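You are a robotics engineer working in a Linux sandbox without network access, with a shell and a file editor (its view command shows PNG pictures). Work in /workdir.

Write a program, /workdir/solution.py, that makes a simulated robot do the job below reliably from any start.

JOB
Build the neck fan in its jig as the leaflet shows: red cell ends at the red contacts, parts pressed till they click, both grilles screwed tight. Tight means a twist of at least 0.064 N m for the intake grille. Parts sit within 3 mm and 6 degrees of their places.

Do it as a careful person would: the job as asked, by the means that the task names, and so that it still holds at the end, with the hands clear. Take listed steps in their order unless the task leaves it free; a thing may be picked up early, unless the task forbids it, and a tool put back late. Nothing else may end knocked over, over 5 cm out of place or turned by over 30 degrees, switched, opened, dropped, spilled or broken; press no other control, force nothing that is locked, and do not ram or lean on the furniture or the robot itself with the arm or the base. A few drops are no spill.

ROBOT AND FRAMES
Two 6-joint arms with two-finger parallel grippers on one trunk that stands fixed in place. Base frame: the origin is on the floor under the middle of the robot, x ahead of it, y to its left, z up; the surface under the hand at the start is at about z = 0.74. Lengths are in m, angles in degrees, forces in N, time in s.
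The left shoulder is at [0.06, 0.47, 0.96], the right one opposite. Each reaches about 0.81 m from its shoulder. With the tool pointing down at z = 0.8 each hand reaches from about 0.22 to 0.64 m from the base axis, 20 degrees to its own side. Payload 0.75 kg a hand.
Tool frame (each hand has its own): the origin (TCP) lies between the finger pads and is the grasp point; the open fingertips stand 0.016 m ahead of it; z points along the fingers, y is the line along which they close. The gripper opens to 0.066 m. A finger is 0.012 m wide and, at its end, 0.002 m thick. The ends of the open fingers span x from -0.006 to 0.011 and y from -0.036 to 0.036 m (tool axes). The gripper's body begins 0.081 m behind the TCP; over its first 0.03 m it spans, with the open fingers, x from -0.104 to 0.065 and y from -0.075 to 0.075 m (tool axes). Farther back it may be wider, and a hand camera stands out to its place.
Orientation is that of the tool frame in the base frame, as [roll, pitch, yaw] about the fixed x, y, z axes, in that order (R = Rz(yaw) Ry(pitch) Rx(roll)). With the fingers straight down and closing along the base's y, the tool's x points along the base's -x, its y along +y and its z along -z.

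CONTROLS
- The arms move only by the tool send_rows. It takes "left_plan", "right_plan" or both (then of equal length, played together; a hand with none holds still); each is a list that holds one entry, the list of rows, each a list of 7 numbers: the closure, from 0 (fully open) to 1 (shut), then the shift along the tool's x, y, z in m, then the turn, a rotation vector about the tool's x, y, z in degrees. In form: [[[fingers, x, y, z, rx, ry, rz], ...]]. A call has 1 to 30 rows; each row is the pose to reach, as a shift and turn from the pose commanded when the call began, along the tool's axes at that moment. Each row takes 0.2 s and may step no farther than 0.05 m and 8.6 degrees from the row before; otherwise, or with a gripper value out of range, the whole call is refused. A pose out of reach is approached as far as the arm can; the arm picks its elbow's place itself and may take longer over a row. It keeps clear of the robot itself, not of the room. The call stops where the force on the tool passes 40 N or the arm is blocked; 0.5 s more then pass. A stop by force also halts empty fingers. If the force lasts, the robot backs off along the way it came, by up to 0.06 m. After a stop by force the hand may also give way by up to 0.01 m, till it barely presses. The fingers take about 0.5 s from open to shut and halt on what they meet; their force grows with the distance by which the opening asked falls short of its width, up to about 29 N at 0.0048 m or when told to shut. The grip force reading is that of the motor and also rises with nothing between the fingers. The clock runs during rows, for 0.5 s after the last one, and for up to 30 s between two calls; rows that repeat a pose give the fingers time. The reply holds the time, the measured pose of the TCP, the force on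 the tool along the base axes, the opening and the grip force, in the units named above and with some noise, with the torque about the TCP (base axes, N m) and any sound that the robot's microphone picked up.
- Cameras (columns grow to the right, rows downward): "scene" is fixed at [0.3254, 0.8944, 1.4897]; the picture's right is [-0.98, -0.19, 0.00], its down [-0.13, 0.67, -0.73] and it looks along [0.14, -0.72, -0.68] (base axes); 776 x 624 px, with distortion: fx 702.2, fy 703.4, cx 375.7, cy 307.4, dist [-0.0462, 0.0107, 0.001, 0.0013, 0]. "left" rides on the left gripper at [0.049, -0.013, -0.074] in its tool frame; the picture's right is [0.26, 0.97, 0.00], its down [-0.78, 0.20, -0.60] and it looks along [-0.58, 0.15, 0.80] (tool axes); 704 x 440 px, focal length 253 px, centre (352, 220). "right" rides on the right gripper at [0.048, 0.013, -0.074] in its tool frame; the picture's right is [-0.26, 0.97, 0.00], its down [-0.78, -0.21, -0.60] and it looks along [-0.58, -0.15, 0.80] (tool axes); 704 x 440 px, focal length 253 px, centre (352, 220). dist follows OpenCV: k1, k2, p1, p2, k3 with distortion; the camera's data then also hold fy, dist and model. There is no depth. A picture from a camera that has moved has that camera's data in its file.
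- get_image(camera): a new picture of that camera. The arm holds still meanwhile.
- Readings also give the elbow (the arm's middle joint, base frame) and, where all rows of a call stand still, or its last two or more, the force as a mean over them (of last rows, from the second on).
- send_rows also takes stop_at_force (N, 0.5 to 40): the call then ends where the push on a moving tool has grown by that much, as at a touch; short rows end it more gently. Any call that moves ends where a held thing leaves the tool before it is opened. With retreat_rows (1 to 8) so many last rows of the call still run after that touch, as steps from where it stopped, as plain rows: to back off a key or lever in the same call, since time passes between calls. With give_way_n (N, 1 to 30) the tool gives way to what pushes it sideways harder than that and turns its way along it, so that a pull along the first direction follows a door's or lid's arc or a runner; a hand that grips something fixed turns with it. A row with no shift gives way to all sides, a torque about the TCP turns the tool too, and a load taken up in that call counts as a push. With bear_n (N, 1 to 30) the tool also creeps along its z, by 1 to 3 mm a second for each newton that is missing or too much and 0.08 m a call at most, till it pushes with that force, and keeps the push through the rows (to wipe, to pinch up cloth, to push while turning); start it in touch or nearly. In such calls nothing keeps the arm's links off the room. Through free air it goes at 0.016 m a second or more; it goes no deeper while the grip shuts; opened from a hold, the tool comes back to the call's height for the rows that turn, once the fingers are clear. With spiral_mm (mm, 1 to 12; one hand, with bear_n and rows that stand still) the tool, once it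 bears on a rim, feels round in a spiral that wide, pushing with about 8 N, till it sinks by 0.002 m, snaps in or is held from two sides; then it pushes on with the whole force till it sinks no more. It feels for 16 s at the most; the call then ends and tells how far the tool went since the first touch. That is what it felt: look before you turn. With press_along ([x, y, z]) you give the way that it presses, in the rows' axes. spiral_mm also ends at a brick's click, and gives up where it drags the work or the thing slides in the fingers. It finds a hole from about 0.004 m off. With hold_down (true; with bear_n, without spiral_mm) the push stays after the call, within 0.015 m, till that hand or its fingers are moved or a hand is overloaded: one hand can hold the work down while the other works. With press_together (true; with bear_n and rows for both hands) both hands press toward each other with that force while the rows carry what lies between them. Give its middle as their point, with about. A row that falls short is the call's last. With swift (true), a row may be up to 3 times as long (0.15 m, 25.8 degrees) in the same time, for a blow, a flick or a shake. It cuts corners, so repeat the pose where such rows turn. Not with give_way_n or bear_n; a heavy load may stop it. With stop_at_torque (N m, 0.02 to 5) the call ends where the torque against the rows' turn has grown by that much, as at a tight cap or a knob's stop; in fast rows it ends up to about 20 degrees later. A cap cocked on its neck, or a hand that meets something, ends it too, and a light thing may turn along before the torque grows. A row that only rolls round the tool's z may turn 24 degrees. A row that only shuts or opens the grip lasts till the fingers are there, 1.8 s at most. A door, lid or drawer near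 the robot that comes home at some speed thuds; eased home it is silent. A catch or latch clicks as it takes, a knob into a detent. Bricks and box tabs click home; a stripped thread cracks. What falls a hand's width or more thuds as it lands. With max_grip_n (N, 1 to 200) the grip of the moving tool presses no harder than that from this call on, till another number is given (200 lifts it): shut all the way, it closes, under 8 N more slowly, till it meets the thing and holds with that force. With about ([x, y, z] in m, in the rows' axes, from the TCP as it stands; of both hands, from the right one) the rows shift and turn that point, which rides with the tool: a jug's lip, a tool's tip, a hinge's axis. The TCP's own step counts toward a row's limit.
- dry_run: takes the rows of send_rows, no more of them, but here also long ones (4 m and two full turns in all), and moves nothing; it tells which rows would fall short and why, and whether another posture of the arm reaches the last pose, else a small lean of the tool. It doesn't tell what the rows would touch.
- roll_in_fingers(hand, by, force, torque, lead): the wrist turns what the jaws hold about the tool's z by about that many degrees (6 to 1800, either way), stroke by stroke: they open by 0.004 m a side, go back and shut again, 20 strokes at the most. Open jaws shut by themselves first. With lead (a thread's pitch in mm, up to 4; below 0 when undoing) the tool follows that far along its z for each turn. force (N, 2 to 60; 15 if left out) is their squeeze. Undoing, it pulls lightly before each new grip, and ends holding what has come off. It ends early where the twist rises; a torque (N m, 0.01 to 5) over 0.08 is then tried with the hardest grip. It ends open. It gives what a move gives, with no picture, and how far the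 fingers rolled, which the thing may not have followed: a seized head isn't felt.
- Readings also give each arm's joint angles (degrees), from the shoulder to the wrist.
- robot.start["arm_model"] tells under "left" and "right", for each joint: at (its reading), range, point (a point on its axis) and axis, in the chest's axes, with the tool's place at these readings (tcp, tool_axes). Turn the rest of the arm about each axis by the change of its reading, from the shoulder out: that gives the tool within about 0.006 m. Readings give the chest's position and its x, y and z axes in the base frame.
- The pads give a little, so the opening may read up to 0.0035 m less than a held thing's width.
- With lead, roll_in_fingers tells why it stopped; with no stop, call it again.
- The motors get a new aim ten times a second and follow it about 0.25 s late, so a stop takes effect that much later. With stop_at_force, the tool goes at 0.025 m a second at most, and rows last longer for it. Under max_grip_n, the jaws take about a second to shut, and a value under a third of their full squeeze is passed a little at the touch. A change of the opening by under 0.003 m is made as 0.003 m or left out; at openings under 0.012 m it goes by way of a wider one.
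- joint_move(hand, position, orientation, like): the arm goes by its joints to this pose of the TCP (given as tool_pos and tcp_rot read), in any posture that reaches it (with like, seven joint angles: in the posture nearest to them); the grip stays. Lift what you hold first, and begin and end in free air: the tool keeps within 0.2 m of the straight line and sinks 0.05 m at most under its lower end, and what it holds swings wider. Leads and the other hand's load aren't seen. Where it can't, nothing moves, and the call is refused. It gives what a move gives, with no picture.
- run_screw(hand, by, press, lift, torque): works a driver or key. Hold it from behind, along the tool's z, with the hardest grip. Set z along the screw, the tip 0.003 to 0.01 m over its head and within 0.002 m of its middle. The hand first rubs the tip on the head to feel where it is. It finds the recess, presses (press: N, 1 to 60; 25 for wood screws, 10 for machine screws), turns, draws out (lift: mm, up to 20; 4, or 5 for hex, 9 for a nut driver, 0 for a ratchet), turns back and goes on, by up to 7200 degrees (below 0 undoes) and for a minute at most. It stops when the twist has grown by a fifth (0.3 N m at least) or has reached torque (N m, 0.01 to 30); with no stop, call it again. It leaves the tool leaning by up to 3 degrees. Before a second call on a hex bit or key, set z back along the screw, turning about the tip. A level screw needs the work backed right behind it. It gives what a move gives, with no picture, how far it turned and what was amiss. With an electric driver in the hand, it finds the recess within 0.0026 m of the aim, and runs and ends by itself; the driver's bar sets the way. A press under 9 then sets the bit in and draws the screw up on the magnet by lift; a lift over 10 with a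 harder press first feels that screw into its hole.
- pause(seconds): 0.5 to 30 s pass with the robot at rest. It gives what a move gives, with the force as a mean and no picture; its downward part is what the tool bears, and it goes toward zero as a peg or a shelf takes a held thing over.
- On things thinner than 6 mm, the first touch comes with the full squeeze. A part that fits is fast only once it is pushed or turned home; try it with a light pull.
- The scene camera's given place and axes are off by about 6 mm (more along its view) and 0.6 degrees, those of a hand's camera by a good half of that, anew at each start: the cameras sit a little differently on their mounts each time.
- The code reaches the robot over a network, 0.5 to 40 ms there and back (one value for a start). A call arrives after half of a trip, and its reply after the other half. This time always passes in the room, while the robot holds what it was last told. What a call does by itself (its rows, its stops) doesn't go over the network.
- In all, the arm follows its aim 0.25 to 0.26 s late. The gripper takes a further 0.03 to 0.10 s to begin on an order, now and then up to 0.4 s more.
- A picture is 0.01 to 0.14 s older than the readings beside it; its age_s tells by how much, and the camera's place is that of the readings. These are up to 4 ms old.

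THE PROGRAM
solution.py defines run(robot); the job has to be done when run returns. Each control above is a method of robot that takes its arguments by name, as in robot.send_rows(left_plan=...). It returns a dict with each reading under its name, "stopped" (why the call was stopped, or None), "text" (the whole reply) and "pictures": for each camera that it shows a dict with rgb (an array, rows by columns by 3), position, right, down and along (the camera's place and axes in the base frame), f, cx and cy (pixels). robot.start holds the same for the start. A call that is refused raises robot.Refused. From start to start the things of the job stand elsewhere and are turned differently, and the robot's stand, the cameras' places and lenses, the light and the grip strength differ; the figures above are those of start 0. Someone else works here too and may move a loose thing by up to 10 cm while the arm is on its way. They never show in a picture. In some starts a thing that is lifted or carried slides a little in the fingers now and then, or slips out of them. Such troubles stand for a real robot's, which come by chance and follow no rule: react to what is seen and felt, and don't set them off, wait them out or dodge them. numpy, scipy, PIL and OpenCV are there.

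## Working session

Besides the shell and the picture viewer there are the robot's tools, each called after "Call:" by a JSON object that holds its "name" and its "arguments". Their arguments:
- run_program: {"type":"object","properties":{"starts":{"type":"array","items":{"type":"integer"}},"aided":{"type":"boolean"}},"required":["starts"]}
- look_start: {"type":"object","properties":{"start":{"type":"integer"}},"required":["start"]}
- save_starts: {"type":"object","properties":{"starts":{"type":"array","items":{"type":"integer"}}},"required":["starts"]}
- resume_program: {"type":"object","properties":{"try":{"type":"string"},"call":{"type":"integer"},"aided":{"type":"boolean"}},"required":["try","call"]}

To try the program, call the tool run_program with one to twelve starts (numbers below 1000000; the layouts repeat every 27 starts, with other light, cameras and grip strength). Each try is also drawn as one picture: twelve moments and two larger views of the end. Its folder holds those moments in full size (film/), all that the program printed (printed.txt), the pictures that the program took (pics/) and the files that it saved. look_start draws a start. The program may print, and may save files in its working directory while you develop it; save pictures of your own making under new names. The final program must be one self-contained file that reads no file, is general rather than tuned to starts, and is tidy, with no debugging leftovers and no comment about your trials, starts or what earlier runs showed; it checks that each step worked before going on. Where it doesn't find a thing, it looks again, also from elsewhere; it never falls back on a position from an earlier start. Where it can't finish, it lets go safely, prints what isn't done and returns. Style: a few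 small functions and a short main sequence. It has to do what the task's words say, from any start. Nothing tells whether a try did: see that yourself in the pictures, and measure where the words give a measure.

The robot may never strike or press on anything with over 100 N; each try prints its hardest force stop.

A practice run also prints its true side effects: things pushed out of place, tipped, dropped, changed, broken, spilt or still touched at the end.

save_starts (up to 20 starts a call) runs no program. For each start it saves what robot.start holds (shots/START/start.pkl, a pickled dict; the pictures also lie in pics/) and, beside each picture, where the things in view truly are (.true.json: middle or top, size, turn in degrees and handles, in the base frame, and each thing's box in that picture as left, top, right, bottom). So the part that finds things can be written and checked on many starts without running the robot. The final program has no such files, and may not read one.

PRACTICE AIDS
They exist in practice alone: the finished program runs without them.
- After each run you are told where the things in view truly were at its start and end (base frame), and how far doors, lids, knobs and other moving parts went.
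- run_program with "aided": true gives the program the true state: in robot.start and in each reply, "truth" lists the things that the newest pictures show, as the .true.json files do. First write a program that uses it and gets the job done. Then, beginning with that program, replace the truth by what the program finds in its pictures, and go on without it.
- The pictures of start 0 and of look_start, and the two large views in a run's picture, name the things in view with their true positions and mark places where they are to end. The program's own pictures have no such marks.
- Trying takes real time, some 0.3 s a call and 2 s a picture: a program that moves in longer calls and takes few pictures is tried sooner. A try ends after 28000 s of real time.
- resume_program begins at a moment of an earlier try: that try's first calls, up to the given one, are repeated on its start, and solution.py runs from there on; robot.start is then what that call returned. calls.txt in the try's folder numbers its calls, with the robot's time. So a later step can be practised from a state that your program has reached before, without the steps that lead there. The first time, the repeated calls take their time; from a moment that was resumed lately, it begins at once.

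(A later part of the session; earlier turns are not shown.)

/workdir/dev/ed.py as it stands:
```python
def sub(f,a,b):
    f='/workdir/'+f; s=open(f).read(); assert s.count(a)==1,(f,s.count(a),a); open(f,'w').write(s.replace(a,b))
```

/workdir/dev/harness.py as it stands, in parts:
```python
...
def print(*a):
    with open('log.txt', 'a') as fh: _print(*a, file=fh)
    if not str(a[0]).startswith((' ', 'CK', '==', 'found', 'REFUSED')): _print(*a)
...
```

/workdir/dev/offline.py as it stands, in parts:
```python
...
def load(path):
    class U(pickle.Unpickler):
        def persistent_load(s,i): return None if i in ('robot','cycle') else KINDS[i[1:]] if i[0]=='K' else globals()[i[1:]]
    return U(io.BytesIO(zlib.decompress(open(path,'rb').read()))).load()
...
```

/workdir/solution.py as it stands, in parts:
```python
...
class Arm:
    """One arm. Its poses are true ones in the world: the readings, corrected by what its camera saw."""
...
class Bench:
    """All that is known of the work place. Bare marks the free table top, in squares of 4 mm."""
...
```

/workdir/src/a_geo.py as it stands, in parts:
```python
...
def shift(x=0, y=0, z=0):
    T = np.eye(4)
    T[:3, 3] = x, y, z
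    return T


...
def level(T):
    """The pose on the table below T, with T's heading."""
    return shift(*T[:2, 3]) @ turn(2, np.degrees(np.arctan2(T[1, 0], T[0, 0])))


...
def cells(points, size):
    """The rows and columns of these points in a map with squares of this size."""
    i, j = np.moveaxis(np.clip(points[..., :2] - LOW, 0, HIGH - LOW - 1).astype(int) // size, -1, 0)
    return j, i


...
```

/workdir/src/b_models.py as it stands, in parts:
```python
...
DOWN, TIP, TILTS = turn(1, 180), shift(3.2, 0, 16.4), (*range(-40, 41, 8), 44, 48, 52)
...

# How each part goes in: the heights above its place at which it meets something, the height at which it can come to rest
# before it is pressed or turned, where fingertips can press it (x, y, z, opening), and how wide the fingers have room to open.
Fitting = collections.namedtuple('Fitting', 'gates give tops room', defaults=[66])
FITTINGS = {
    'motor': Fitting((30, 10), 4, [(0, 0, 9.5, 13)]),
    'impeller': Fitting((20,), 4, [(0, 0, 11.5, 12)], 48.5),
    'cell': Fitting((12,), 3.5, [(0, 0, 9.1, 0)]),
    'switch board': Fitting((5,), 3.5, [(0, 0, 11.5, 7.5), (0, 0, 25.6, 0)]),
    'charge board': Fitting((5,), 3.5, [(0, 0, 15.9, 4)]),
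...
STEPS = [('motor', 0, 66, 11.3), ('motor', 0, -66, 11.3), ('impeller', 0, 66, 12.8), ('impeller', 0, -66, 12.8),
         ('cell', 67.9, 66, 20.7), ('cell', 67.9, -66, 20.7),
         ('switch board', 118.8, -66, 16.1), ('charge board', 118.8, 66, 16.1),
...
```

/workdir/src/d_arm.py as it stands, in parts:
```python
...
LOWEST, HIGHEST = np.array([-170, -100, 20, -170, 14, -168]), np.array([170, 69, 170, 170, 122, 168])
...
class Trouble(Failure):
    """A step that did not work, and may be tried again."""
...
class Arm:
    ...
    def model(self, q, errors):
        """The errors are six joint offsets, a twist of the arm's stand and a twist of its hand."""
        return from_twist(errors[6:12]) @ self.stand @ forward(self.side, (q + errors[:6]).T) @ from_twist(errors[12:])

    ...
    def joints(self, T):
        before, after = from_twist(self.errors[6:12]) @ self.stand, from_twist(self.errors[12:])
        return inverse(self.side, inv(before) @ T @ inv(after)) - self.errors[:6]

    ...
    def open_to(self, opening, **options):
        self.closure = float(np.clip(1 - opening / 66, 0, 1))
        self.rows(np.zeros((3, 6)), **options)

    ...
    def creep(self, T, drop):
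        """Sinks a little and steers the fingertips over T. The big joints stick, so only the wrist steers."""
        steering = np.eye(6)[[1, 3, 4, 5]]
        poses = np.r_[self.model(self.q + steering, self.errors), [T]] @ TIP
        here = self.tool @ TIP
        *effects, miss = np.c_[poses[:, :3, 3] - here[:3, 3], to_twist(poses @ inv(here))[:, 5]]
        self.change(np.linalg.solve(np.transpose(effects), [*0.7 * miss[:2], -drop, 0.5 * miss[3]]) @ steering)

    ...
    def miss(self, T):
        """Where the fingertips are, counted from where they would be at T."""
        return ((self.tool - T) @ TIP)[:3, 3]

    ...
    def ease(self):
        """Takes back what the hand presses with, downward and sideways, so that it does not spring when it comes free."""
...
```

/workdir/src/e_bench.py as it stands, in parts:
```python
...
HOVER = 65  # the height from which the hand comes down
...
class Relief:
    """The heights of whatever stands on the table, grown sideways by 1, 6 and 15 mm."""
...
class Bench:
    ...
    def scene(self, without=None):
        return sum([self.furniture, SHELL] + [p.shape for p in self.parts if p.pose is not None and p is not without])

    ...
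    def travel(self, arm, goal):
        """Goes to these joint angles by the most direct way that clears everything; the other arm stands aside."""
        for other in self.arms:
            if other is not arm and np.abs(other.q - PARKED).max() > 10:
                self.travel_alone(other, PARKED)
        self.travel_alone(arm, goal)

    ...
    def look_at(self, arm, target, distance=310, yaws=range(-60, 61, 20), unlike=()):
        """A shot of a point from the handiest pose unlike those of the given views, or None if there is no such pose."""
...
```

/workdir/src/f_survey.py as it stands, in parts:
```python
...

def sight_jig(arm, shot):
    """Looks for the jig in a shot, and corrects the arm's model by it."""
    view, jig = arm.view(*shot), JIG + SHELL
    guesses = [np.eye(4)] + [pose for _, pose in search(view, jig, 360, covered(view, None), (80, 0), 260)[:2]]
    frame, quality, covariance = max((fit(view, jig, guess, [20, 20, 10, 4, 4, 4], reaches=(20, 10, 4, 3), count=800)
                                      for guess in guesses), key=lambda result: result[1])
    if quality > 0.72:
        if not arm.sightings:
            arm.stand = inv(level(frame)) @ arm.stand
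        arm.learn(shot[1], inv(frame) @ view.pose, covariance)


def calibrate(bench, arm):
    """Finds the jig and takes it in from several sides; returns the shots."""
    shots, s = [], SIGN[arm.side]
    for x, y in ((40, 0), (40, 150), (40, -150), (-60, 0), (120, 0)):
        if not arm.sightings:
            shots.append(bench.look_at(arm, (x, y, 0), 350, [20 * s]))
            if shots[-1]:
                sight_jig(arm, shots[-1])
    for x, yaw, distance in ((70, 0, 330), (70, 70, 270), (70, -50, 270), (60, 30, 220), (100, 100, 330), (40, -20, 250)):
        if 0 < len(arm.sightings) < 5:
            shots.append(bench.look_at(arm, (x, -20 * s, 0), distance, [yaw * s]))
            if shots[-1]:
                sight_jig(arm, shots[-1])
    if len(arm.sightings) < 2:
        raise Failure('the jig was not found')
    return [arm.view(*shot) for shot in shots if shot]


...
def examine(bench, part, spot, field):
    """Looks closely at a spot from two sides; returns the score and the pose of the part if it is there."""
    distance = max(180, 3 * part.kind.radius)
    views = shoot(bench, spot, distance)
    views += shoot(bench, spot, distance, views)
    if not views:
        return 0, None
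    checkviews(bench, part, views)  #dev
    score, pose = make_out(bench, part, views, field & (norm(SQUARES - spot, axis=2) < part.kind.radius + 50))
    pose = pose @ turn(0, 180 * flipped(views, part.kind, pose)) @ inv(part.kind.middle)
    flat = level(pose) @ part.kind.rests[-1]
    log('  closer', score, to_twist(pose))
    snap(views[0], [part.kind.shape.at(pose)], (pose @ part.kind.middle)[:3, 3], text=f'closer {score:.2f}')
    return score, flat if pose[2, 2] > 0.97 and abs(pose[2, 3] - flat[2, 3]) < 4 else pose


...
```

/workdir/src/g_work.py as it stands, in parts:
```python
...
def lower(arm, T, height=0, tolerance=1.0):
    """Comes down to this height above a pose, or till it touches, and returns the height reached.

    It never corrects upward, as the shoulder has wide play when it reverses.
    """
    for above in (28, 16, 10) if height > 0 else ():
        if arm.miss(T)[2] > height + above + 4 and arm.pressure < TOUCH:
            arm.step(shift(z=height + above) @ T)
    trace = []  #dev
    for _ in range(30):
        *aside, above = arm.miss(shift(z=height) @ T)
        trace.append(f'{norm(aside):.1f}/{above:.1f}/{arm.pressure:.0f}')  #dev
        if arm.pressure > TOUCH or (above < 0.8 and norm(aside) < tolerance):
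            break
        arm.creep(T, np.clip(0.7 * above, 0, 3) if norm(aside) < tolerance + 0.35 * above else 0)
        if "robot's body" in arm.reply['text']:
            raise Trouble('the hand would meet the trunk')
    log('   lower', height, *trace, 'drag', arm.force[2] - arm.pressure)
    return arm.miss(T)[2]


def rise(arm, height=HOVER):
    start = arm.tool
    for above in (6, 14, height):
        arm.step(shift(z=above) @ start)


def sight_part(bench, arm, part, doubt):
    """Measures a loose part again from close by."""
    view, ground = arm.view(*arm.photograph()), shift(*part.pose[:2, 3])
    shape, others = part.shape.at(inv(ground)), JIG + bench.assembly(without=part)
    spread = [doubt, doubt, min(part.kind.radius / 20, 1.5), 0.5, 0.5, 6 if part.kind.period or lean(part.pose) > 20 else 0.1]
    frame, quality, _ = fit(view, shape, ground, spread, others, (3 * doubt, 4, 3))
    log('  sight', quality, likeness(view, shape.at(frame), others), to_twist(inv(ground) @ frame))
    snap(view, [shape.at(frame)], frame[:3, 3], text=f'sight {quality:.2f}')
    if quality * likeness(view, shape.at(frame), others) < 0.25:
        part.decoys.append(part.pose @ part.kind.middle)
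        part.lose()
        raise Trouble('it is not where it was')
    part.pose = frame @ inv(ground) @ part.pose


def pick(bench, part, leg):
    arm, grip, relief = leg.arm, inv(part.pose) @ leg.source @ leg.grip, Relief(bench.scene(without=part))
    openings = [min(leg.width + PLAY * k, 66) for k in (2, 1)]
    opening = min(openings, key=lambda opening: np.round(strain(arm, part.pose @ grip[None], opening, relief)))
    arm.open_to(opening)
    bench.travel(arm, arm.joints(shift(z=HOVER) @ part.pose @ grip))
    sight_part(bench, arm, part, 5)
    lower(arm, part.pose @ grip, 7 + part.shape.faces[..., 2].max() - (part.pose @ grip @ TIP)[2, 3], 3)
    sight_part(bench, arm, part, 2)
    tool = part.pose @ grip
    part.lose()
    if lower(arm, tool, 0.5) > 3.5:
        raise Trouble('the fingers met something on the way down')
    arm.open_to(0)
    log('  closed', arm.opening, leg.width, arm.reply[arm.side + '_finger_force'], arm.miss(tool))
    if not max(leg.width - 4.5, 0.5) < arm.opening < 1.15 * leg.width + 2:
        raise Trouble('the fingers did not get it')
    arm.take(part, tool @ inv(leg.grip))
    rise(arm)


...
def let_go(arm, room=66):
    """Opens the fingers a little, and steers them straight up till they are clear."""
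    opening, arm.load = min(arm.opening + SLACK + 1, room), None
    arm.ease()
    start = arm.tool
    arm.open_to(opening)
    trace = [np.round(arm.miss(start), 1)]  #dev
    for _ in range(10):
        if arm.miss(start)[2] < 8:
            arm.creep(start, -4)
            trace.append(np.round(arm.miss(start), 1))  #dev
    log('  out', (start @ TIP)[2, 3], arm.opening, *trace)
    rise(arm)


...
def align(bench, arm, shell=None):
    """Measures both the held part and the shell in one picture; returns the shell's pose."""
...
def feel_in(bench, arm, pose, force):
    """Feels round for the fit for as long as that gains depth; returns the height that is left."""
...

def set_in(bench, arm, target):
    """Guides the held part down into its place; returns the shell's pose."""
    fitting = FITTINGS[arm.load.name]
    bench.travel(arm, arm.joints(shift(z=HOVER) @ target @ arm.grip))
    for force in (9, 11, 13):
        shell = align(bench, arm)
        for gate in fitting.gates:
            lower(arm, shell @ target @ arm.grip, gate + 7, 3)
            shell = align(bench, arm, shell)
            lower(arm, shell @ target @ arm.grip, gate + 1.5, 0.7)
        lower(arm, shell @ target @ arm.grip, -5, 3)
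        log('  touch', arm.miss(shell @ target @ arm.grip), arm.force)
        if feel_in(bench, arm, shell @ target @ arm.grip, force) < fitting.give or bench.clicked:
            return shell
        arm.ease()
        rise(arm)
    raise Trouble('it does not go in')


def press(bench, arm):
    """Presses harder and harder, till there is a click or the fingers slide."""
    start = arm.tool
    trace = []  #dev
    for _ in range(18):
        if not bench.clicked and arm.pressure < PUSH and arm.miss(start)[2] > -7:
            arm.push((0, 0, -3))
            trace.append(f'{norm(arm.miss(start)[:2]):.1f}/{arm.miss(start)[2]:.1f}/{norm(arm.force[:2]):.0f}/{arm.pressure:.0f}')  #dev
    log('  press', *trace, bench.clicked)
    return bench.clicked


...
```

```bash
cd /workdir/dev; python - <<'E'
from ed import sub
g='src/g_work.py'; f='src/f_survey.py'; b='src/b_models.py'
sub(g,'''    for above in (28, 16, 10) if height > 0 else ():
''','''    if norm((arm.model(arm.joints(T).clip(LOWEST, HIGHEST), arm.errors) - T)[:3, 3]) > 20:
        raise Trouble('the hand cannot get there')
    for above in (28, 16, 10) if height > 0 else ():
''')
sub(g,'''def sight_part(bench''','''def back_out(arm, start, height):
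    """Steers the fingertips straight up to this height above a pose, where they are clear, and rises on."""
    trace = [np.round(arm.miss(start), 1)]  #dev
    for _ in range(10):
        if arm.miss(start)[2] < height:
            arm.creep(start, -4)
            trace.append(np.round(arm.miss(start), 1))  #dev
    log('  out', (start @ TIP)[2, 3], arm.opening, *trace)
    rise(arm)


def sight_part(bench''')
sub(g,'''    """Opens the fingers a little, and steers them straight up till they are clear."""''','''    """Opens the fingers a little, and draws them off."""''')
sub(g,'''    arm.open_to(opening)
    trace = [np.round(arm.miss(start), 1)]  #dev
    for _ in range(10):
        if arm.miss(start)[2] < 8:
            arm.creep(start, -4)
            trace.append(np.round(arm.miss(start), 1))  #dev
    log('  out', (start @ TIP)[2, 3], arm.opening, *trace)
    rise(arm)
''','''    arm.open_to(opening)
    back_out(arm, start, 8)
''')
sub(g,'''        arm.ease()
        rise(arm)
        part, kind''','''        arm.ease()
        back_out(arm, arm.tool, 16)
        part, kind''')
sub(g,'''def set_in(bench, arm, target):
    """Guides the held part down into its place; returns the shell's pose."""
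    fitting = FITTINGS[arm.load.name]
    bench.travel(arm, arm.joints(shift(z=HOVER) @ target @ arm.grip))
    for force in (9, 11, 13):
        shell = align(bench, arm)
        for gate in fitting.gates:
            lower(arm, shell @ target @ arm.grip, gate + 7, 3)
            shell = align(bench, arm, shell)
            lower(arm, shell @ target @ arm.grip, gate + 1.5, 0.7)
        lower(arm, shell @ target @ arm.grip, -5, 3)
        log('  touch', arm.miss(shell @ target @ arm.grip), arm.force)
        if feel_in(bench, arm, shell @ target @ arm.grip, force) < fitting.give or bench.clicked:
            return shell
        arm.ease()
        rise(arm)
    raise Trouble('it does not go in')
''','''def set_in(bench, arm, target):
    """Guides the held part down into its place; returns the shell's pose.

    Where it is held up, it is tried again, aimed a little away from the side that was pushed up.
    """
    fitting = FITTINGS[arm.load.name]
    bench.travel(arm, arm.joints(shift(z=HOVER) @ target @ arm.grip))
    shell = align(bench, arm)
    for force, ledge in ((9, fitting.ledge), (11, fitting.ledge), (13, np.inf)):
        for gate in fitting.gates:
            lower(arm, shell @ target @ arm.grip, gate + 7, 3)
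            shell = align(bench, arm, shell)
            lower(arm, shell @ target @ arm.grip, gate + 1.5, 0.7)
        grip, pose = arm.grip, shell @ target @ arm.grip
        free = lower(arm, pose, -5, 3) < ledge and norm(arm.miss(pose)[:2]) < 8
        log('  touch', arm.miss(pose), arm.force)
        if (free and feel_in(bench, arm, pose, force) < fitting.give) or bench.clicked:
            return shell
        arm.ease()
        back_out(arm, arm.tool, 12)
        shell = align(bench, arm)
        target = target @ shift(*np.clip(20 * (arm.grip @ inv(grip))[2, :2], -1, 1))
        log('  nudge', 20 * (arm.grip @ inv(grip))[2, :2])
    raise Trouble('it does not go in')
''')
sub(g,'''        press(bench, arm)
    arm.ease()
    rise(arm)
''','''        press(bench, arm)
    arm.ease()
    back_out(arm, arm.tool, 8)
''')
sub(b,'''# How each part goes in: the heights above its place at which it meets something, the height at which it can come to rest
# before it is pressed or turned, where fingertips can press it (x, y, z, opening), and how wide the fingers have room to open.
Fitting = collections.namedtuple('Fitting', 'gates give tops room', defaults=[66])''','''# How each part goes in: the heights above its place at which it meets something, the height at which it can come to rest
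# before it is pressed or turned, where fingertips can press it (x, y, z, opening), how wide the fingers have room to open,
# and the height above which a touch means that it lies on a ledge.
Fitting = collections.namedtuple('Fitting', 'gates give tops room ledge', defaults=[66, np.inf])''')
sub(b,"[(0, 0, 11.5, 12)], 48.5)","[(0, 0, 11.5, 12)], room=48.5)")
sub(b,"Fitting((12,), 3.5, [(0, 0, 9.1, 0)])","Fitting((12,), 3.5, [(0, 0, 9.1, 0)], ledge=8.6)")
sub(b,"('cell', 67.9, 66, 20.7), ('cell', 67.9, -66, 20.7)","('cell', 67.6, 66, 20.7), ('cell', 67.6, -66, 20.7)")
sub(f,'''def sight_jig(arm, shot):
    """Looks for the jig in a shot, and corrects the arm's model by it."""
    view, jig''','''def sight_jig(arm, shot, least):
    """Looks for the jig in a shot, and corrects the arm's model by it if it fits at least this well."""
    view, jig''')
sub(f,"    if quality > 0.72:\n","    log('jig', arm.side, quality)\n    if quality > least:\n")
sub(f,'''    for x, y in ((40, 0), (40, 150), (40, -150), (-60, 0), (120, 0)):
        if not arm.sightings:
            shots.append(bench.look_at(arm, (x, y, 0), 350, [20 * s]))
            if shots[-1]:
                sight_jig(arm, shots[-1])
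    for x, yaw, distance in ((70, 0, 330), (70, 70, 270), (70, -50, 270), (60, 30, 220), (100, 100, 330), (40, -20, 250)):
        if 0 < len(arm.sightings) < 5:
            shots.append(bench.look_at(arm, (x, -20 * s, 0), distance, [yaw * s]))
            if shots[-1]:
                sight_jig(arm, shots[-1])
    if len(arm.sightings) < 2:
''','''    for least, (x, y) in itertools.product((0.72, 0.58), ((40, 0), (40, 150), (40, -150), (-60, 0), (120, 0))):
        if not arm.sightings:
            shots.append(bench.look_at(arm, (x, y, 0), 350, [20 * s]))
            if shots[-1]:
                sight_jig(arm, shots[-1], least)
    for x, yaw, distance in ((70, 0, 330), (70, 70, 270), (70, -50, 270), (60, 30, 220), (100, 100, 330), (40, -20, 250),
                             (20, 0, 400), (0, 40, 340)):
        if 0 < len(arm.sightings) < 5:
            shots.append(bench.look_at(arm, (x, -20 * s, 0), distance, [yaw * s]))
            if shots[-1]:
                sight_jig(arm, shots[-1], 0.62)
    if not arm.sightings:
''')
sub(f,'''    flat = level(pose) @ part.kind.rests[-1]
''','''    flat = level(pose) @ part.kind.rests[-1]
    propped = part.name == 'cell' or Relief(bench.scene()).near[cells(pose[:2, 3], 1)] > 2
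''')
sub(f,"abs(pose[2, 3] - flat[2, 3]) < 4 else pose","abs(pose[2, 3] - flat[2, 3]) < (4 if propped else 10) else pose")
E
cd ..; python dev/final.py; grep -h "  touch" runs/05[4-9]*/printed.txt runs/06[0-3]*/printed.txt | awk '{gsub(/[\[\]]/," "); r=sqrt($2*$2+$3*$3); if(r>3) print r, $0}' | sort -n | tail -12
```

```text
unused in __radd__ {'zero'}
unused globals set()
undefined set()
1560 lines; longest [(131, 246), (131, 1157), (131, 1307), (132, 290), (132, 475), (132, 634), (134, 268), (134, 1120), (135, 306), (138, 574), (138, 1009), (139, 307)]
```

```bash
cd /workdir; ls runs | tail -40 | tr '\n' ' '; grep -h "  touch" runs/05*/printed.txt runs/06*/printed.txt | wc -l; grep -h "  touch" runs/05*/printed.txt runs/06*/printed.txt | sed 's/.*touch//; s/[][]/ /g' | awk '{r=sqrt($1*$1+$2*$2); if(r>2) print r, $0}' | sort -n | tail -8; python - <<'E'
import sys; sys.path.insert(0,'/workdir/dev')
import solution as S, numpy as np, collections
from t1 import Rob
a=S.Arm(Rob,'left',collections.Counter())
T=S.shift(0,66,30)@S.DOWN
print(np.linalg.norm((a.model(a.joints(T).clip(S.LOWEST,S.HIGHEST),a.errors)-T)[:3,3]))
T=S.shift(300,66,30)@S.DOWN
print(np.linalg.norm((a.model(a.joints(T).clip(S.LOWEST,S.HIGHEST),a.errors)-T)[:3,3]))
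print(S.FITTINGS['cell'], S.FITTINGS['impeller'])
class R(Rob): pass
b=S.Bench(Rob); print(S.Relief(b.scene()).near[S.cells(np.array([0.,66]),1)], S.Relief(b.scene()).near[S.cells(np.array([-200.,266]),1)])
E
cp solution.py /tmp/solution_065.py; rm -rf /tmp/src_bak11; cp -r src /tmp/src_bak11
```

```text
054_start184 054_start185 054_start186 054_start187 054_start188 054_start189 054_start190 054_start191 055_start183 056_start164 057_start164 058_start192 058_start198 058_start199 058_start200 058_start203 058_start210 058_start211 058_start212 058_start213 058_start214 058_start215 058_start218 059_start211 060_start188 061_start211 062_start211 063_start211 064_start219 064_start224 064_start227 064_start228 064_start230 064_start233 064_start237 064_start238 064_start239 064_start242 064_start243 064_start252 0
9.099386826154683e-14
149.4492193789033
Fitting(gates=(12,), give=3.5, tops=[(0, 0, 9.1, 0)], room=66, ledge=8.6) Fitting(gates=(20,), give=4, tops=[(0, 0, 11.5, 12)], room=48.5, ledge=inf)
41.4 0.0
```

```bash
cd /workdir; grep -h "touch" runs/05*/printed.txt runs/06*/printed.txt | head -3; ls runs/054_start188; grep -rh "touch" runs/05[0-9]*/*.txt runs/06*/*.txt | grep "\[" | wc -l;  grep -rh "touch" runs/05[0-9]*/*.txt runs/06*/*.txt | grep "\[" | sed 's/.*touch//; s/[][]/ /g' | awk '{r=sqrt($1*$1+$2*$2); if(r>2) print r, $0}' | sort -n | tail -8
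```

```text
spiral [57.68 57.02 47.78 -3.04 77.17 43.82] [ -3.46 -65.66  41.9 ] 46.800000000000004 [ 8.5 -6.   6.7] [-0.31 -0.18  0.01] t: 1558.9 | the right tool went since the first touch: [-0.0008, -0.0003, -0.0018]
spiral [57.69 57.   47.85 -3.04 77.13 43.84] [ -3.66 -65.66  41.8 ] 46.800000000000004 [ 9.  -6.   7.4] [-0.3  -0.2   0.06] t: 1558.9 | the right tool went since the first touch: [-0.0008, -0.0003, -0.0018]
calls.txt
ck_00_56.pkl
ck_01_123.pkl
ck_02_190.pkl
ck_02_229.pkl
ck_03_293.pkl
ck_04_356.pkl
ck_05_402.pkl
ck_06_448.pkl
ck_06_488.pkl
ck_06_530.pkl
ck_07_594.pkl
ck_08_643.pkl
ck_09_698.pkl
ck_10_746.pkl
ck_10_791.pkl
ck_11_974.pkl
ck_12_1165.pkl
ck_12_1217.pkl
ck_13_1286.pkl
film
film.png
log.txt
pics
printed.txt
replies.txt
snap_000.png
snap_001.png
snap_002.png
snap_003.png
snap_004.png
snap_005.png
snap_006.png
snap_007.png
snap_008.png
snap_009.png
snap_010.png
snap_011.png
snap_012.png
snap_013.png
snap_014.png
snap_015.png
snap_016.png
snap_017.png
snap_018.png
snap_019.png
snap_020.png
snap_021.png
snap_022.png
snap_023.png
snap_024.png
snap_025.png
snap_026.png
snap_027.png
snap_028.png
snap_029.png
snap_030.png
snap_031.png
snap_032.png
snap_033.png
snap_034.png
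snap_035.png
snap_036.png
snap_037.png
snap_038.png
snap_039.png
snap_040.png
snap_041.png
snap_042.png
snap_043.png
snap_044.png
snap_045.png
snap_046.png
snap_047.png
snap_048.png
snap_049.png
snap_050.png
snap_051.png
snap_052.png
snap_053.png
snap_054.png
snap_055.png
snap_056.png
snap_057.png
snap_058.png
snap_059.png
snap_060.png
snap_061.png
snap_062.png
snap_063.png
snap_064.png
snap_065.png
snap_066.png
snap_067.png
solution.py
truth.txt
290
2.18014    1.47  1.61 -0.2     0.5 -0.7  9.2 
2.25942   0.95 2.05 2.5    -0.2 -1.2  5.6 
2.328    1.86 -1.4   4.46   -1.1  1.2  6.2 
2.37245    1.87  1.46 -0.33   1.  0.1 6.8 
2.62488    2.    1.7  18.54   4.7 4.7 7.2 
2.883    1.79 -2.26 -1.23    2.2 -1.7  6.6 
3.2196    3.07 -0.97  4.21    1.3 -0.5  7.9 
4.06972   -1.99 -3.55 29.91    2.8 -3.8  6.9 
```

Call:
{"name": "run_program", "arguments": {"starts": [254,255,256,257,258,259,260,261,262,263,264,265]}}

```text
start 254: the program ran to its end; ended at 3287 s after 2325 calls; force stops 1, the hardest at 40 N; side effects: none; picture: runs/065_start254/film.png
truly, at the start (base frame, m): blower motor middle [0.451, -0.348, 0.745], turned 171.0 degrees; white impeller middle [0.528, -0.122, 0.749], turned -9.0 degrees; purple cell middle [0.419, 0.236, 0.754], turned -107.0 degrees; charge board middle [0.411, -0.147, 0.748], turned 67.0 degrees; socket cover middle [0.635, 0.26, 0.749], turned -95.0 degrees; intake grille middle [0.629, -0.131, 0.745], turned -177.0 degrees; blower motor middle [0.472, -0.29, 0.745], turned 114.0 degrees; white impeller middle [0.435, -0.091, 0.749], turned 12.0 degrees; purple cell middle [0.406, 0.194, 0.754], turned -107.0 degrees; switch board middle [0.558, -0.192, 0.746], turned -79.0 degrees; button cover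 middle [0.562, 0.421, 0.749], turned -49.0 degrees; intake grille middle [0.646, -0.244, 0.745], turned -1.0 degrees; orange button middle [0.462, -0.232, 0.745], turned -42.0 degrees; neck pad middle [0.747, -0.239, 0.747], turned 93.0 degrees; cell cradle middle [0.413, 0.216, 0.744], turned -107.0 degrees; neck fan shell middle [0.603, 0.07, 0.765], turned -90.0 degrees
truly, at the end (base frame, m): white impeller middle [0.521, 0.004, 0.762], turned -80.0 degrees; socket cover middle [0.575, 0.136, 0.767], turned -90.0 degrees; intake grille middle [0.52, 0.136, 0.781], turned -102.0 degrees; white impeller middle [0.52, 0.136, 0.762], turned 59.0 degrees; button cover middle [0.575, 0.004, 0.767], turned -90.0 degrees; intake grille middle [0.521, 0.004, 0.781], turned 29.0 degrees; orange button middle [0.64, 0.005, 0.782], turned 57.0 degrees; neck pad middle [0.689, 0.071, 0.769], turned -90.0 degrees; cell cradle middle [0.413, 0.216, 0.744], turned -107.0 degrees
pad: it is not where it was
pad: it is not where it was
pad: it does not go in
button: the hand cannot get there
The neck fan is built.

start 255: the program ran to its end; ended at 2190 s after 1589 calls; force stops 0; side effects: none; picture: runs/065_start255/film.png
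truly, at the start (base frame, m): blower motor middle [0.285, -0.092, 0.745], turned -180.0 degrees; white impeller middle [0.34, -0.178, 0.749], turned -87.0 degrees; purple cell middle [0.345, 0.237, 0.754], turned -88.0 degrees; charge board middle [0.299, 0.121, 0.748], turned 150.0 degrees; socket cover middle [0.532, 0.251, 0.749], turned -98.0 degrees; intake grille middle [0.525, -0.213, 0.745], turned 179.0 degrees; blower motor middle [0.41, -0.257, 0.745], turned 130.0 degrees; white impeller middle [0.37, -0.358, 0.749], turned 105.0 degrees; purple cell middle [0.347, 0.193, 0.754], turned -88.0 degrees; switch board middle [0.451, -0.166, 0.746], turned 43.0 degrees; button cover middle [0.467, 0.342, 0.749], turned -90.0 degrees; intake grille middle [0.576, -0.374, 0.745], turned -81.0 degrees; orange button middle [0.305, -0.256, 0.745], turned 27.0 degrees; neck pad middle [0.633, -0.212, 0.747], turned 78.0 degrees; neck fan shell middle [0.503, 0.02, 0.765], turned -90.0 degrees; cell cradle middle [0.346, 0.217, 0.744], turned -88.0 degrees
truly, at the end (base frame, m): white impeller middle [0.42, 0.087, 0.762], turned -153.0 degrees; socket cover middle [0.475, 0.087, 0.767], turned -90.0 degrees; intake grille middle [0.42, 0.087, 0.781], turned -150.0 degrees; white impeller middle [0.42, -0.045, 0.762], turned 135.0 degrees; switch board middle [0.539, -0.045, 0.769], turned 90.0 degrees; button cover middle [0.475, -0.045, 0.767], turned -90.0 degrees; intake grille middle [0.42, -0.045, 0.781], turned -36.0 degrees; orange button middle [0.539, -0.045, 0.782], turned -109.0 degrees; neck pad middle [0.589, 0.021, 0.769], turned -90.0 degrees; cell cradle middle [0.346, 0.216, 0.744], turned -88.0 degrees
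impeller: it is not where it was
The neck fan is built.

start 256: the program ran to its end; ended at 2058 s after 1434 calls; force stops 0; side effects: none; picture: runs/065_start256/film.png
truly, at the start (base frame, m): blower motor middle [0.246, 0.238, 0.745], turned 23.0 degrees; white impeller middle [0.319, -0.229, 0.749], turned -20.0 degrees; purple cell middle [0.255, 0.341, 0.754], turned -83.0 degrees; charge board middle [0.35, 0.326, 0.748], turned 22.0 degrees; socket cover middle [0.546, 0.311, 0.749], turned -91.0 degrees; intake grille middle [0.431, -0.065, 0.745], turned -84.0 degrees; blower motor middle [0.293, -0.124, 0.745], turned -101.0 degrees; white impeller middle [0.491, -0.291, 0.749], turned 101.0 degrees; purple cell middle [0.261, 0.298, 0.754], turned -83.0 degrees; switch board middle [0.256, 0.059, 0.746], turned 155.0 degrees; button cover middle [0.407, 0.478, 0.749], turned -108.0 degrees; intake grille middle [0.358, -0.109, 0.745], turned -178.0 degrees; orange button middle [0.479, -0.211, 0.745], turned 138.0 degrees; neck pad middle [0.581, -0.149, 0.747], turned 72.0 degrees; cell cradle middle [0.258, 0.321, 0.744], turned -83.0 degrees; neck fan shell middle [0.454, 0.12, 0.765], turned -90.0 degrees
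truly, at the end (base frame, m): charge board middle [0.489, 0.186, 0.764], turned 90.0 degrees; socket cover middle [0.425, 0.186, 0.767], turned -90.0 degrees; intake grille middle [0.37, 0.186, 0.781], turned -56.0 degrees; button cover middle [0.425, 0.054, 0.767], turned -90.0 degrees; intake grille middle [0.37, 0.054, 0.781], turned -165.0 degrees; orange button middle [0.489, 0.054, 0.782], turned -131.0 degrees; neck pad middle [0.539, 0.12, 0.769], turned -90.0 degrees; cell cradle middle [0.258, 0.321, 0.744], turned -83.0 degrees; neck fan shell middle [0.454, 0.12, 0.765], turned -90.0 degrees
The neck fan is built.

start 257: the program ran to its end; ended at 2120 s after 1554 calls; force stops 0; side effects: none; picture: runs/065_start257/film.png
truly, at the start (base frame, m): blower motor middle [0.337, 0.059, 0.745], turned 5.0 degrees; white impeller middle [0.529, -0.287, 0.749], turned 101.0 degrees; purple cell middle [0.357, 0.27, 0.754], turned -87.0 degrees; charge board middle [0.512, 0.353, 0.748], turned -53.0 degrees; socket cover middle [0.615, 0.271, 0.749], turned -75.0 degrees; intake grille middle [0.638, -0.122, 0.745], turned -62.0 degrees; blower motor middle [0.383, -0.007, 0.745], turned -89.0 degrees; white impeller middle [0.415, -0.308, 0.749], turned -156.0 degrees; purple cell middle [0.36, 0.226, 0.754], turned -87.0 degrees; switch board middle [0.38, 0.169, 0.746], turned 115.0 degrees; button cover middle [0.703, 0.426, 0.749], turned -43.0 degrees; intake grille middle [0.491, -0.145, 0.745], turned 100.0 degrees; orange button middle [0.387, -0.086, 0.745], turned 25.0 degrees; neck pad middle [0.644, -0.248, 0.747], turned 59.0 degrees; cell cradle middle [0.358, 0.249, 0.744], turned -87.0 degrees; neck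 fan shell middle [0.554, 0.07, 0.765], turned -90.0 degrees
truly, at the end (base frame, m): white impeller middle [0.471, 0.137, 0.762], turned -168.0 degrees; charge board middle [0.59, 0.136, 0.764], turned 89.0 degrees; socket cover middle [0.525, 0.137, 0.767], turned -90.0 degrees; intake grille middle [0.471, 0.137, 0.781], turned -107.0 degrees; white impeller middle [0.47, 0.005, 0.762], turned -84.0 degrees; switch board middle [0.589, 0.004, 0.769], turned 90.0 degrees; button cover middle [0.525, 0.005, 0.767], turned -90.0 degrees; intake grille middle [0.47, 0.005, 0.781], turned 99.0 degrees; orange button middle [0.589, 0.004, 0.782], turned -22.0 degrees; neck pad middle [0.639, 0.07, 0.769], turned -90.0 degrees; cell cradle middle [0.359, 0.248, 0.744], turned -87.0 degrees
The neck fan is built.

start 258: the program ran to its end; ended at 2246 s after 1586 calls; force stops 2, the hardest at 40 N; side effects: none; picture: runs/065_start258/film.png
truly, at the start (base frame, m): blower motor middle [0.309, 0.029, 0.745], turned -122.0 degrees; white impeller middle [0.324, 0.142, 0.749], turned 158.0 degrees; purple cell middle [0.394, 0.281, 0.754], turned -66.0 degrees; charge board middle [0.3, -0.234, 0.748], turned 157.0 degrees; socket cover middle [0.562, 0.235, 0.749], turned -76.0 degrees; intake grille middle [0.5, -0.161, 0.745], turned -146.0 degrees; blower motor middle [0.596, -0.151, 0.745], turned -83.0 degrees; white impeller middle [0.451, -0.351, 0.749], turned -132.0 degrees; purple cell middle [0.411, 0.24, 0.754], turned -66.0 degrees; switch board middle [0.309, 0.289, 0.746], turned 47.0 degrees; button cover middle [0.455, 0.427, 0.749], turned -141.0 degrees; intake grille middle [0.482, -0.248, 0.745], turned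 -30.0 degrees; orange button middle [0.302, -0.108, 0.745], turned -143.0 degrees; neck pad middle [0.608, -0.248, 0.747], turned 174.0 degrees; cell cradle middle [0.402, 0.262, 0.744], turned -66.0 degrees; neck fan shell middle [0.503, 0.02, 0.765], turned -90.0 degrees
truly, at the end (base frame, m): charge board middle [0.54, 0.086, 0.764], turned 90.0 degrees; socket cover middle [0.476, 0.086, 0.767], turned -90.0 degrees; intake grille middle [0.421, 0.087, 0.781], turned -100.0 degrees; switch board middle [0.54, -0.046, 0.769], turned -90.0 degrees; button cover middle [0.475, -0.046, 0.767], turned -90.0 degrees; intake grille middle [0.421, -0.045, 0.781], turned -1.0 degrees; orange button middle [0.54, -0.046, 0.782], turned 5.0 degrees; neck pad middle [0.59, 0.02, 0.769], turned -90.0 degrees; cell cradle middle [0.402, 0.262, 0.744], turned -66.0 degrees
motor: it is not where it was
The neck fan is built.

start 259: the program ran to its end; ended at 2064 s after 1468 calls; force stops 1, the hardest at 40 N; side effects: none; picture: runs/065_start259/film.png
truly, at the start (base frame, m): blower motor middle [0.245, -0.016, 0.745], turned 167.0 degrees; white impeller middle [0.329, -0.117, 0.749], turned 43.0 degrees; purple cell middle [0.271, 0.321, 0.754], turned -88.0 degrees; charge board middle [0.239, -0.186, 0.748], turned -155.0 degrees; socket cover middle [0.493, 0.269, 0.749], turned -107.0 degrees; intake grille middle [0.479, -0.124, 0.745], turned -93.0 degrees; blower motor middle [0.451, -0.339, 0.745], turned -1.0 degrees; white impeller middle [0.343, -0.193, 0.749], turned -65.0 degrees; purple cell middle [0.272, 0.277, 0.754], turned -88.0 degrees; switch board middle [0.258, -0.233, 0.746], turned -15.0 degrees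; button cover middle [0.456, 0.44, 0.749], turned 59.0 degrees; intake grille middle [0.456, -0.247, 0.745], turned -83.0 degrees; orange button middle [0.273, 0.063, 0.745], turned 102.0 degrees; neck pad middle [0.558, -0.208, 0.747], turned -91.0 degrees; neck fan shell middle [0.453, 0.07, 0.765], turned -90.0 degrees; cell cradle middle [0.272, 0.3, 0.744], turned -88.0 degrees
truly, at the end (base frame, m): white impeller middle [0.37, 0.137, 0.762], turned 88.0 degrees; charge board middle [0.489, 0.137, 0.764], turned -90.0 degrees; socket cover middle [0.424, 0.137, 0.767], turned -90.0 degrees; intake grille middle [0.37, 0.137, 0.781], turned -108.0 degrees; white impeller middle [0.37, 0.005, 0.762], turned -96.0 degrees; button cover middle [0.424, 0.005, 0.767], turned -90.0 degrees; intake grille middle [0.37, 0.005, 0.781], turned -83.0 degrees; orange button middle [0.488, 0.005, 0.781], turned 175.0 degrees; neck pad middle [0.538, 0.071, 0.769], turned -90.0 degrees; cell cradle middle [0.272, 0.301, 0.744], turned -88.0 degrees; neck fan shell middle [0.453, 0.071, 0.765], turned -90.0 degrees
The neck fan is built.

start 260: the program ran to its end; ended at 2125 s after 1481 calls; force stops 0; side effects: none; picture: runs/065_start260/film.png
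truly, at the start (base frame, m): blower motor middle [0.286, 0.008, 0.745], turned -166.0 degrees; white impeller middle [0.245, -0.309, 0.749], turned 83.0 degrees; purple cell middle [0.261, 0.287, 0.754], turned -76.0 degrees; charge board middle [0.43, -0.161, 0.748], turned 7.0 degrees; socket cover middle [0.529, 0.257, 0.749], turned -98.0 degrees; intake grille middle [0.527, -0.128, 0.745], turned -44.0 degrees; blower motor middle [0.356, -0.204, 0.745], turned 118.0 degrees; white impeller middle [0.277, -0.185, 0.749], turned 121.0 degrees; purple cell middle [0.272, 0.244, 0.754], turned -76.0 degrees; switch board middle [0.38, -0.141, 0.746], turned 106.0 degrees; button cover middle [0.475, 0.413, 0.749], turned 144.0 degrees; intake grille middle [0.453, -0.259, 0.745], turned 82.0 degrees; orange button middle [0.637, -0.117, 0.745], turned -14.0 degrees; neck pad middle [0.675, -0.189, 0.747], turned 170.0 degrees; neck fan shell middle [0.454, 0.07, 0.765], turned -90.0 degrees; cell cradle middle [0.266, 0.267, 0.744], turned -76.0 degrees
truly, at the end (base frame, m): socket cover middle [0.424, 0.136, 0.767], turned -90.0 degrees; intake grille middle [0.37, 0.136, 0.781], turned -1.0 degrees; switch board middle [0.489, 0.004, 0.769], turned 89.0 degrees; button cover middle [0.425, 0.004, 0.767], turned -90.0 degrees; intake grille middle [0.37, 0.004, 0.781], turned 71.0 degrees; orange button middle [0.489, 0.004, 0.782], turned -29.0 degrees; neck pad middle [0.539, 0.07, 0.769], turned -90.0 degrees; cell cradle middle [0.266, 0.267, 0.744], turned -76.0 degrees; neck fan shell middle [0.454, 0.07, 0.765], turned -90.0 degrees
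motor: it is not where it was
The neck fan is built.

start 261: the program ran to its end; ended at 2147 s after 1482 calls; force stops 0; side effects: none; picture: runs/065_start261/film.png
truly, at the start (base frame, m): blower motor middle [0.571, -0.136, 0.745], turned 160.0 degrees; white impeller middle [0.257, -0.175, 0.749], turned 35.0 degrees; purple cell middle [0.259, 0.262, 0.754], turned -90.0 degrees; charge board middle [0.319, 0.388, 0.748], turned -48.0 degrees; socket cover middle [0.496, 0.251, 0.749], turned -75.0 degrees; intake grille middle [0.341, -0.118, 0.745], turned 44.0 degrees; blower motor middle [0.42, -0.134, 0.745], turned -157.0 degrees; white impeller middle [0.258, -0.1, 0.749], turned 70.0 degrees; purple cell middle [0.259, 0.218, 0.754], turned -90.0 degrees; switch board middle [0.311, 0.008, 0.746], turned 139.0 degrees; button cover middle [0.557, 0.433, 0.749], turned -125.0 degrees; intake grille middle [0.368, -0.267, 0.745], turned 120.0 degrees; orange button middle [0.483, -0.079, 0.745], turned -138.0 degrees; neck pad middle [0.522, -0.304, 0.747], turned -64.0 degrees; cell cradle middle [0.259, 0.241, 0.744], turned -90.0 degrees; neck fan shell middle [0.453, 0.07, 0.765], turned -90.0 degrees
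truly, at the end (base frame, m): white impeller middle [0.37, 0.004, 0.762], turned 4.0 degrees; socket cover middle [0.424, 0.136, 0.767], turned -89.0 degrees; intake grille middle [0.37, 0.136, 0.781], turned 1.0 degrees; switch board middle [0.489, 0.005, 0.769], turned -91.0 degrees; button cover middle [0.425, 0.004, 0.767], turned -90.0 degrees; intake grille middle [0.37, 0.004, 0.781], turned 106.0 degrees; orange button middle [0.489, 0.005, 0.782], turned -169.0 degrees; neck pad middle [0.539, 0.071, 0.769], turned -89.0 degrees; cell cradle middle [0.259, 0.242, 0.744], turned -90.0 degrees; neck fan shell middle [0.454, 0.071, 0.765], turned -90.0 degrees
The neck fan is built.

start 262: the program ran to its end; ended at 2111 s after 1523 calls; force stops 0; side effects: none; picture: runs/065_start262/film.png
truly, at the start (base frame, m): blower motor middle [0.312, -0.131, 0.745], turned 165.0 degrees; white impeller middle [0.305, -0.391, 0.749], turned -151.0 degrees; purple cell middle [0.304, 0.307, 0.754], turned -99.0 degrees; charge board middle [0.402, 0.206, 0.748], turned -63.0 degrees; socket cover middle [0.55, 0.441, 0.749], turned -52.0 degrees; intake grille middle [0.531, -0.167, 0.745], turned -79.0 degrees; blower motor middle [0.35, -0.325, 0.745], turned 22.0 degrees; white impeller middle [0.516, -0.325, 0.749], turned 106.0 degrees; purple cell middle [0.297, 0.264, 0.754], turned -99.0 degrees; switch board middle [0.243, 0.205, 0.746], turned 140.0 degrees; button cover middle [0.464, 0.307, 0.749], turned -90.0 degrees; intake grille middle [0.593, -0.272, 0.745], turned 173.0 degrees; orange button middle [0.257, 0.09, 0.745], turned -105.0 degrees; neck pad middle [0.459, -0.248, 0.747], turned -2.0 degrees; neck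 fan shell middle [0.453, 0.02, 0.765], turned -90.0 degrees; cell cradle middle [0.301, 0.287, 0.744], turned -99.0 degrees
truly, at the end (base frame, m): white impeller middle [0.369, -0.045, 0.762], turned -136.0 degrees; socket cover middle [0.425, 0.086, 0.767], turned -91.0 degrees; intake grille middle [0.37, 0.086, 0.781], turned -98.0 degrees; white impeller middle [0.37, 0.086, 0.762], turned 149.0 degrees; switch board middle [0.488, -0.047, 0.769], turned 89.0 degrees; button cover middle [0.424, -0.046, 0.767], turned -90.0 degrees; intake grille middle [0.369, -0.045, 0.781], turned -108.0 degrees; orange button middle [0.488, -0.047, 0.782], turned 118.0 degrees; neck pad middle [0.538, 0.019, 0.769], turned -91.0 degrees; cell cradle middle [0.301, 0.287, 0.744], turned -99.0 degrees
The neck fan is built.

start 263: the program ran to its end; ended at 2173 s after 1554 calls; force stops 0; side effects: none; picture: runs/065_start263/film.png
truly, at the start (base frame, m): blower motor middle [0.324, -0.109, 0.745], turned 169.0 degrees; white impeller middle [0.396, -0.192, 0.749], turned -50.0 degrees; purple cell middle [0.326, 0.2, 0.754], turned -117.0 degrees; charge board middle [0.332, -0.027, 0.748], turned 23.0 degrees; socket cover middle [0.595, 0.295, 0.749], turned 11.0 degrees; intake grille middle [0.485, -0.148, 0.745], turned -179.0 degrees; blower motor middle [0.463, -0.39, 0.745], turned 49.0 degrees; white impeller middle [0.396, -0.317, 0.749], turned 96.0 degrees; purple cell middle [0.306, 0.16, 0.754], turned -117.0 degrees; switch board middle [0.505, 0.258, 0.746], turned 65.0 degrees; button cover middle [0.425, 0.385, 0.749], turned 20.0 degrees; intake grille middle [0.505, -0.25, 0.745], turned -152.0 degrees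; orange button middle [0.655, -0.114, 0.745], turned 88.0 degrees; neck pad middle [0.637, -0.323, 0.747], turned -112.0 degrees; cell cradle middle [0.317, 0.181, 0.744], turned -117.0 degrees; neck fan shell middle [0.503, 0.02, 0.765], turned -90.0 degrees
truly, at the end (base frame, m): white impeller middle [0.42, 0.085, 0.762], turned -5.0 degrees; socket cover middle [0.475, 0.086, 0.767], turned -90.0 degrees; intake grille middle [0.42, 0.085, 0.781], turned -180.0 degrees; white impeller middle [0.421, -0.047, 0.762], turned 126.0 degrees; switch board middle [0.54, -0.046, 0.769], turned -90.0 degrees; button cover middle [0.476, -0.046, 0.767], turned -90.0 degrees; intake grille middle [0.421, -0.047, 0.781], turned -122.0 degrees; orange button middle [0.54, -0.046, 0.782], turned 164.0 degrees; neck pad middle [0.589, 0.02, 0.769], turned -90.0 degrees; cell cradle middle [0.316, 0.181, 0.744], turned -117.0 degrees
The neck fan is built.

start 264: the program ran to its end; ended at 2308 s after 1754 calls; force stops 1, the hardest at 40 N; side effects: none; picture: runs/065_start264/film.png
truly, at the start (base frame, m): blower motor middle [0.477, -0.227, 0.745], turned -79.0 degrees; white impeller middle [0.365, -0.241, 0.749], turned 179.0 degrees; purple cell middle [0.39, 0.298, 0.754], turned -89.0 degrees; charge board middle [0.338, 0.076, 0.748], turned -130.0 degrees; socket cover middle [0.548, 0.266, 0.749], turned -85.0 degrees; intake grille middle [0.518, -0.138, 0.745], turned -57.0 degrees; blower motor middle [0.354, 0.021, 0.745], turned 123.0 degrees; white impeller middle [0.41, -0.141, 0.749], turned -115.0 degrees; purple cell middle [0.391, 0.254, 0.754], turned -89.0 degrees; switch board middle [0.316, 0.161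, 0.746], turned -75.0 degrees; button cover middle [0.557, 0.447, 0.749], turned -24.0 degrees; intake grille middle [0.567, -0.242, 0.745], turned -150.0 degrees; orange button middle [0.372, -0.028, 0.745], turned -106.0 degrees; neck pad middle [0.648, -0.182, 0.747], turned 91.0 degrees; cell cradle middle [0.391, 0.277, 0.744], turned -89.0 degrees; neck fan shell middle [0.553, 0.07, 0.765], turned -90.0 degrees
truly, at the end (base frame, m): charge board middle [0.589, 0.137, 0.764], turned 89.0 degrees; socket cover middle [0.525, 0.137, 0.767], turned -90.0 degrees; intake grille middle [0.47, 0.137, 0.781], turned -25.0 degrees; switch board middle [0.589, 0.005, 0.769], turned 91.0 degrees; button cover middle [0.525, 0.005, 0.767], turned -90.0 degrees; orange button middle [0.589, 0.005, 0.782], turned -152.0 degrees; neck pad middle [0.639, 0.071, 0.769], turned -90.0 degrees; cell cradle middle [0.39, 0.277, 0.744], turned -89.0 degrees
The neck fan is built.

start 265: the program ran to its end; ended at 3467 s after 2433 calls; force stops 3, the hardest at 40 N; side effects: none; picture: runs/065_start265/film.png
truly, at the start (base frame, m): blower motor middle [0.433, 0.111, 0.745], turned 93.0 degrees; white impeller middle [0.516, -0.15, 0.749], turned -147.0 degrees; purple cell middle [0.432, 0.337, 0.754], turned -62.0 degrees; charge board middle [0.384, -0.017, 0.748], turned 8.0 degrees; socket cover middle [0.62, 0.31, 0.749], turned -90.0 degrees; intake grille middle [0.598, -0.1, 0.745], turned 172.0 degrees; blower motor middle [0.464, -0.046, 0.745], turned -80.0 degrees; white impeller middle [0.6, -0.032, 0.749], turned 86.0 degrees; purple cell middle [0.453, 0.298, 0.754], turned -62.0 degrees; switch board middle [0.426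, -0.108, 0.746], turned 12.0 degrees; button cover middle [0.689, 0.447, 0.749], turned -152.0 degrees; intake grille middle [0.601, -0.303, 0.745], turned -173.0 degrees; orange button middle [0.399, 0.07, 0.745], turned 152.0 degrees; neck pad middle [0.69, -0.118, 0.747], turned -85.0 degrees; cell cradle middle [0.442, 0.319, 0.744], turned -62.0 degrees; neck fan shell middle [0.604, 0.12, 0.765], turned -90.0 degrees
truly, at the end (base frame, m): white impeller middle [0.519, 0.054, 0.762], turned -102.0 degrees; socket cover middle [0.574, 0.186, 0.767], turned -90.0 degrees; intake grille middle [0.519, 0.186, 0.781], turned -158.0 degrees; white impeller middle [0.519, 0.186, 0.762], turned 161.0 degrees; button cover middle [0.574, 0.054, 0.767], turned -90.0 degrees; intake grille middle [0.519, 0.054, 0.781], turned -129.0 degrees; orange button middle [0.638, 0.054, 0.782], turned -129.0 degrees; neck pad middle [0.688, 0.12, 0.769], turned -90.0 degrees; cell cradle middle [0.44, 0.319, 0.744], turned -61.0 degrees; neck fan shell middle [0.603, 0.12, 0.765], turned -90.0 degrees
switch board: it missed its place
switch board: the arm found no way
switch board: it is not where it was
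button: it missed its place
button: it slipped out of the fingers
button: the hand cannot get there
button: it slipped out of the fingers
button: the hand cannot get there
button: the arm found no way
The neck fan is built.
```

```bash
cd /workdir; ls runs/065_start264 runs/065_start264/film; cat runs/065_start264/truth.txt | tail -5 | cut -c1-1500; cat dev/mont.py
```

```text
runs/065_start264:
calls.txt
film
film.png
pics
printed.txt
solution.py

runs/065_start264/film:
00_0s.png
01_45s.png
02_120s.png
03_227s.png
04_347s.png
05_534s.png
06_734s.png
07_907s.png
08_1117s.png
09_1534s.png
10_1894s.png
11_2308s.png
import sys
from PIL import Image, ImageDraw
# mont.py out cols scale rot files...
out,cols,sc,rot=sys.argv[1],int(sys.argv[2]),float(sys.argv[3]),int(sys.argv[4])
fs=sys.argv[5:]
ims=[Image.open(f).convert('RGB').rotate(rot,expand=True) for f in fs]
ims=[i.resize((int(i.width*sc),int(i.height*sc)),Image.LANCZOS) for i in ims]
w=max(i.width for i in ims);h=max(i.height for i in ims)
M=Image.new('RGB',(cols*w,-(-len(ims)//cols)*h))
for k,i in enumerate(ims):
    ImageDraw.Draw(i).text((3,3),fs[k].split('/')[-1],fill=(255,255,0))
    M.paste(i,((k%cols)*w,(k//cols)*h))
M.save(out)cat: runs/065_start264/truth.txt: No such file or directory
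```

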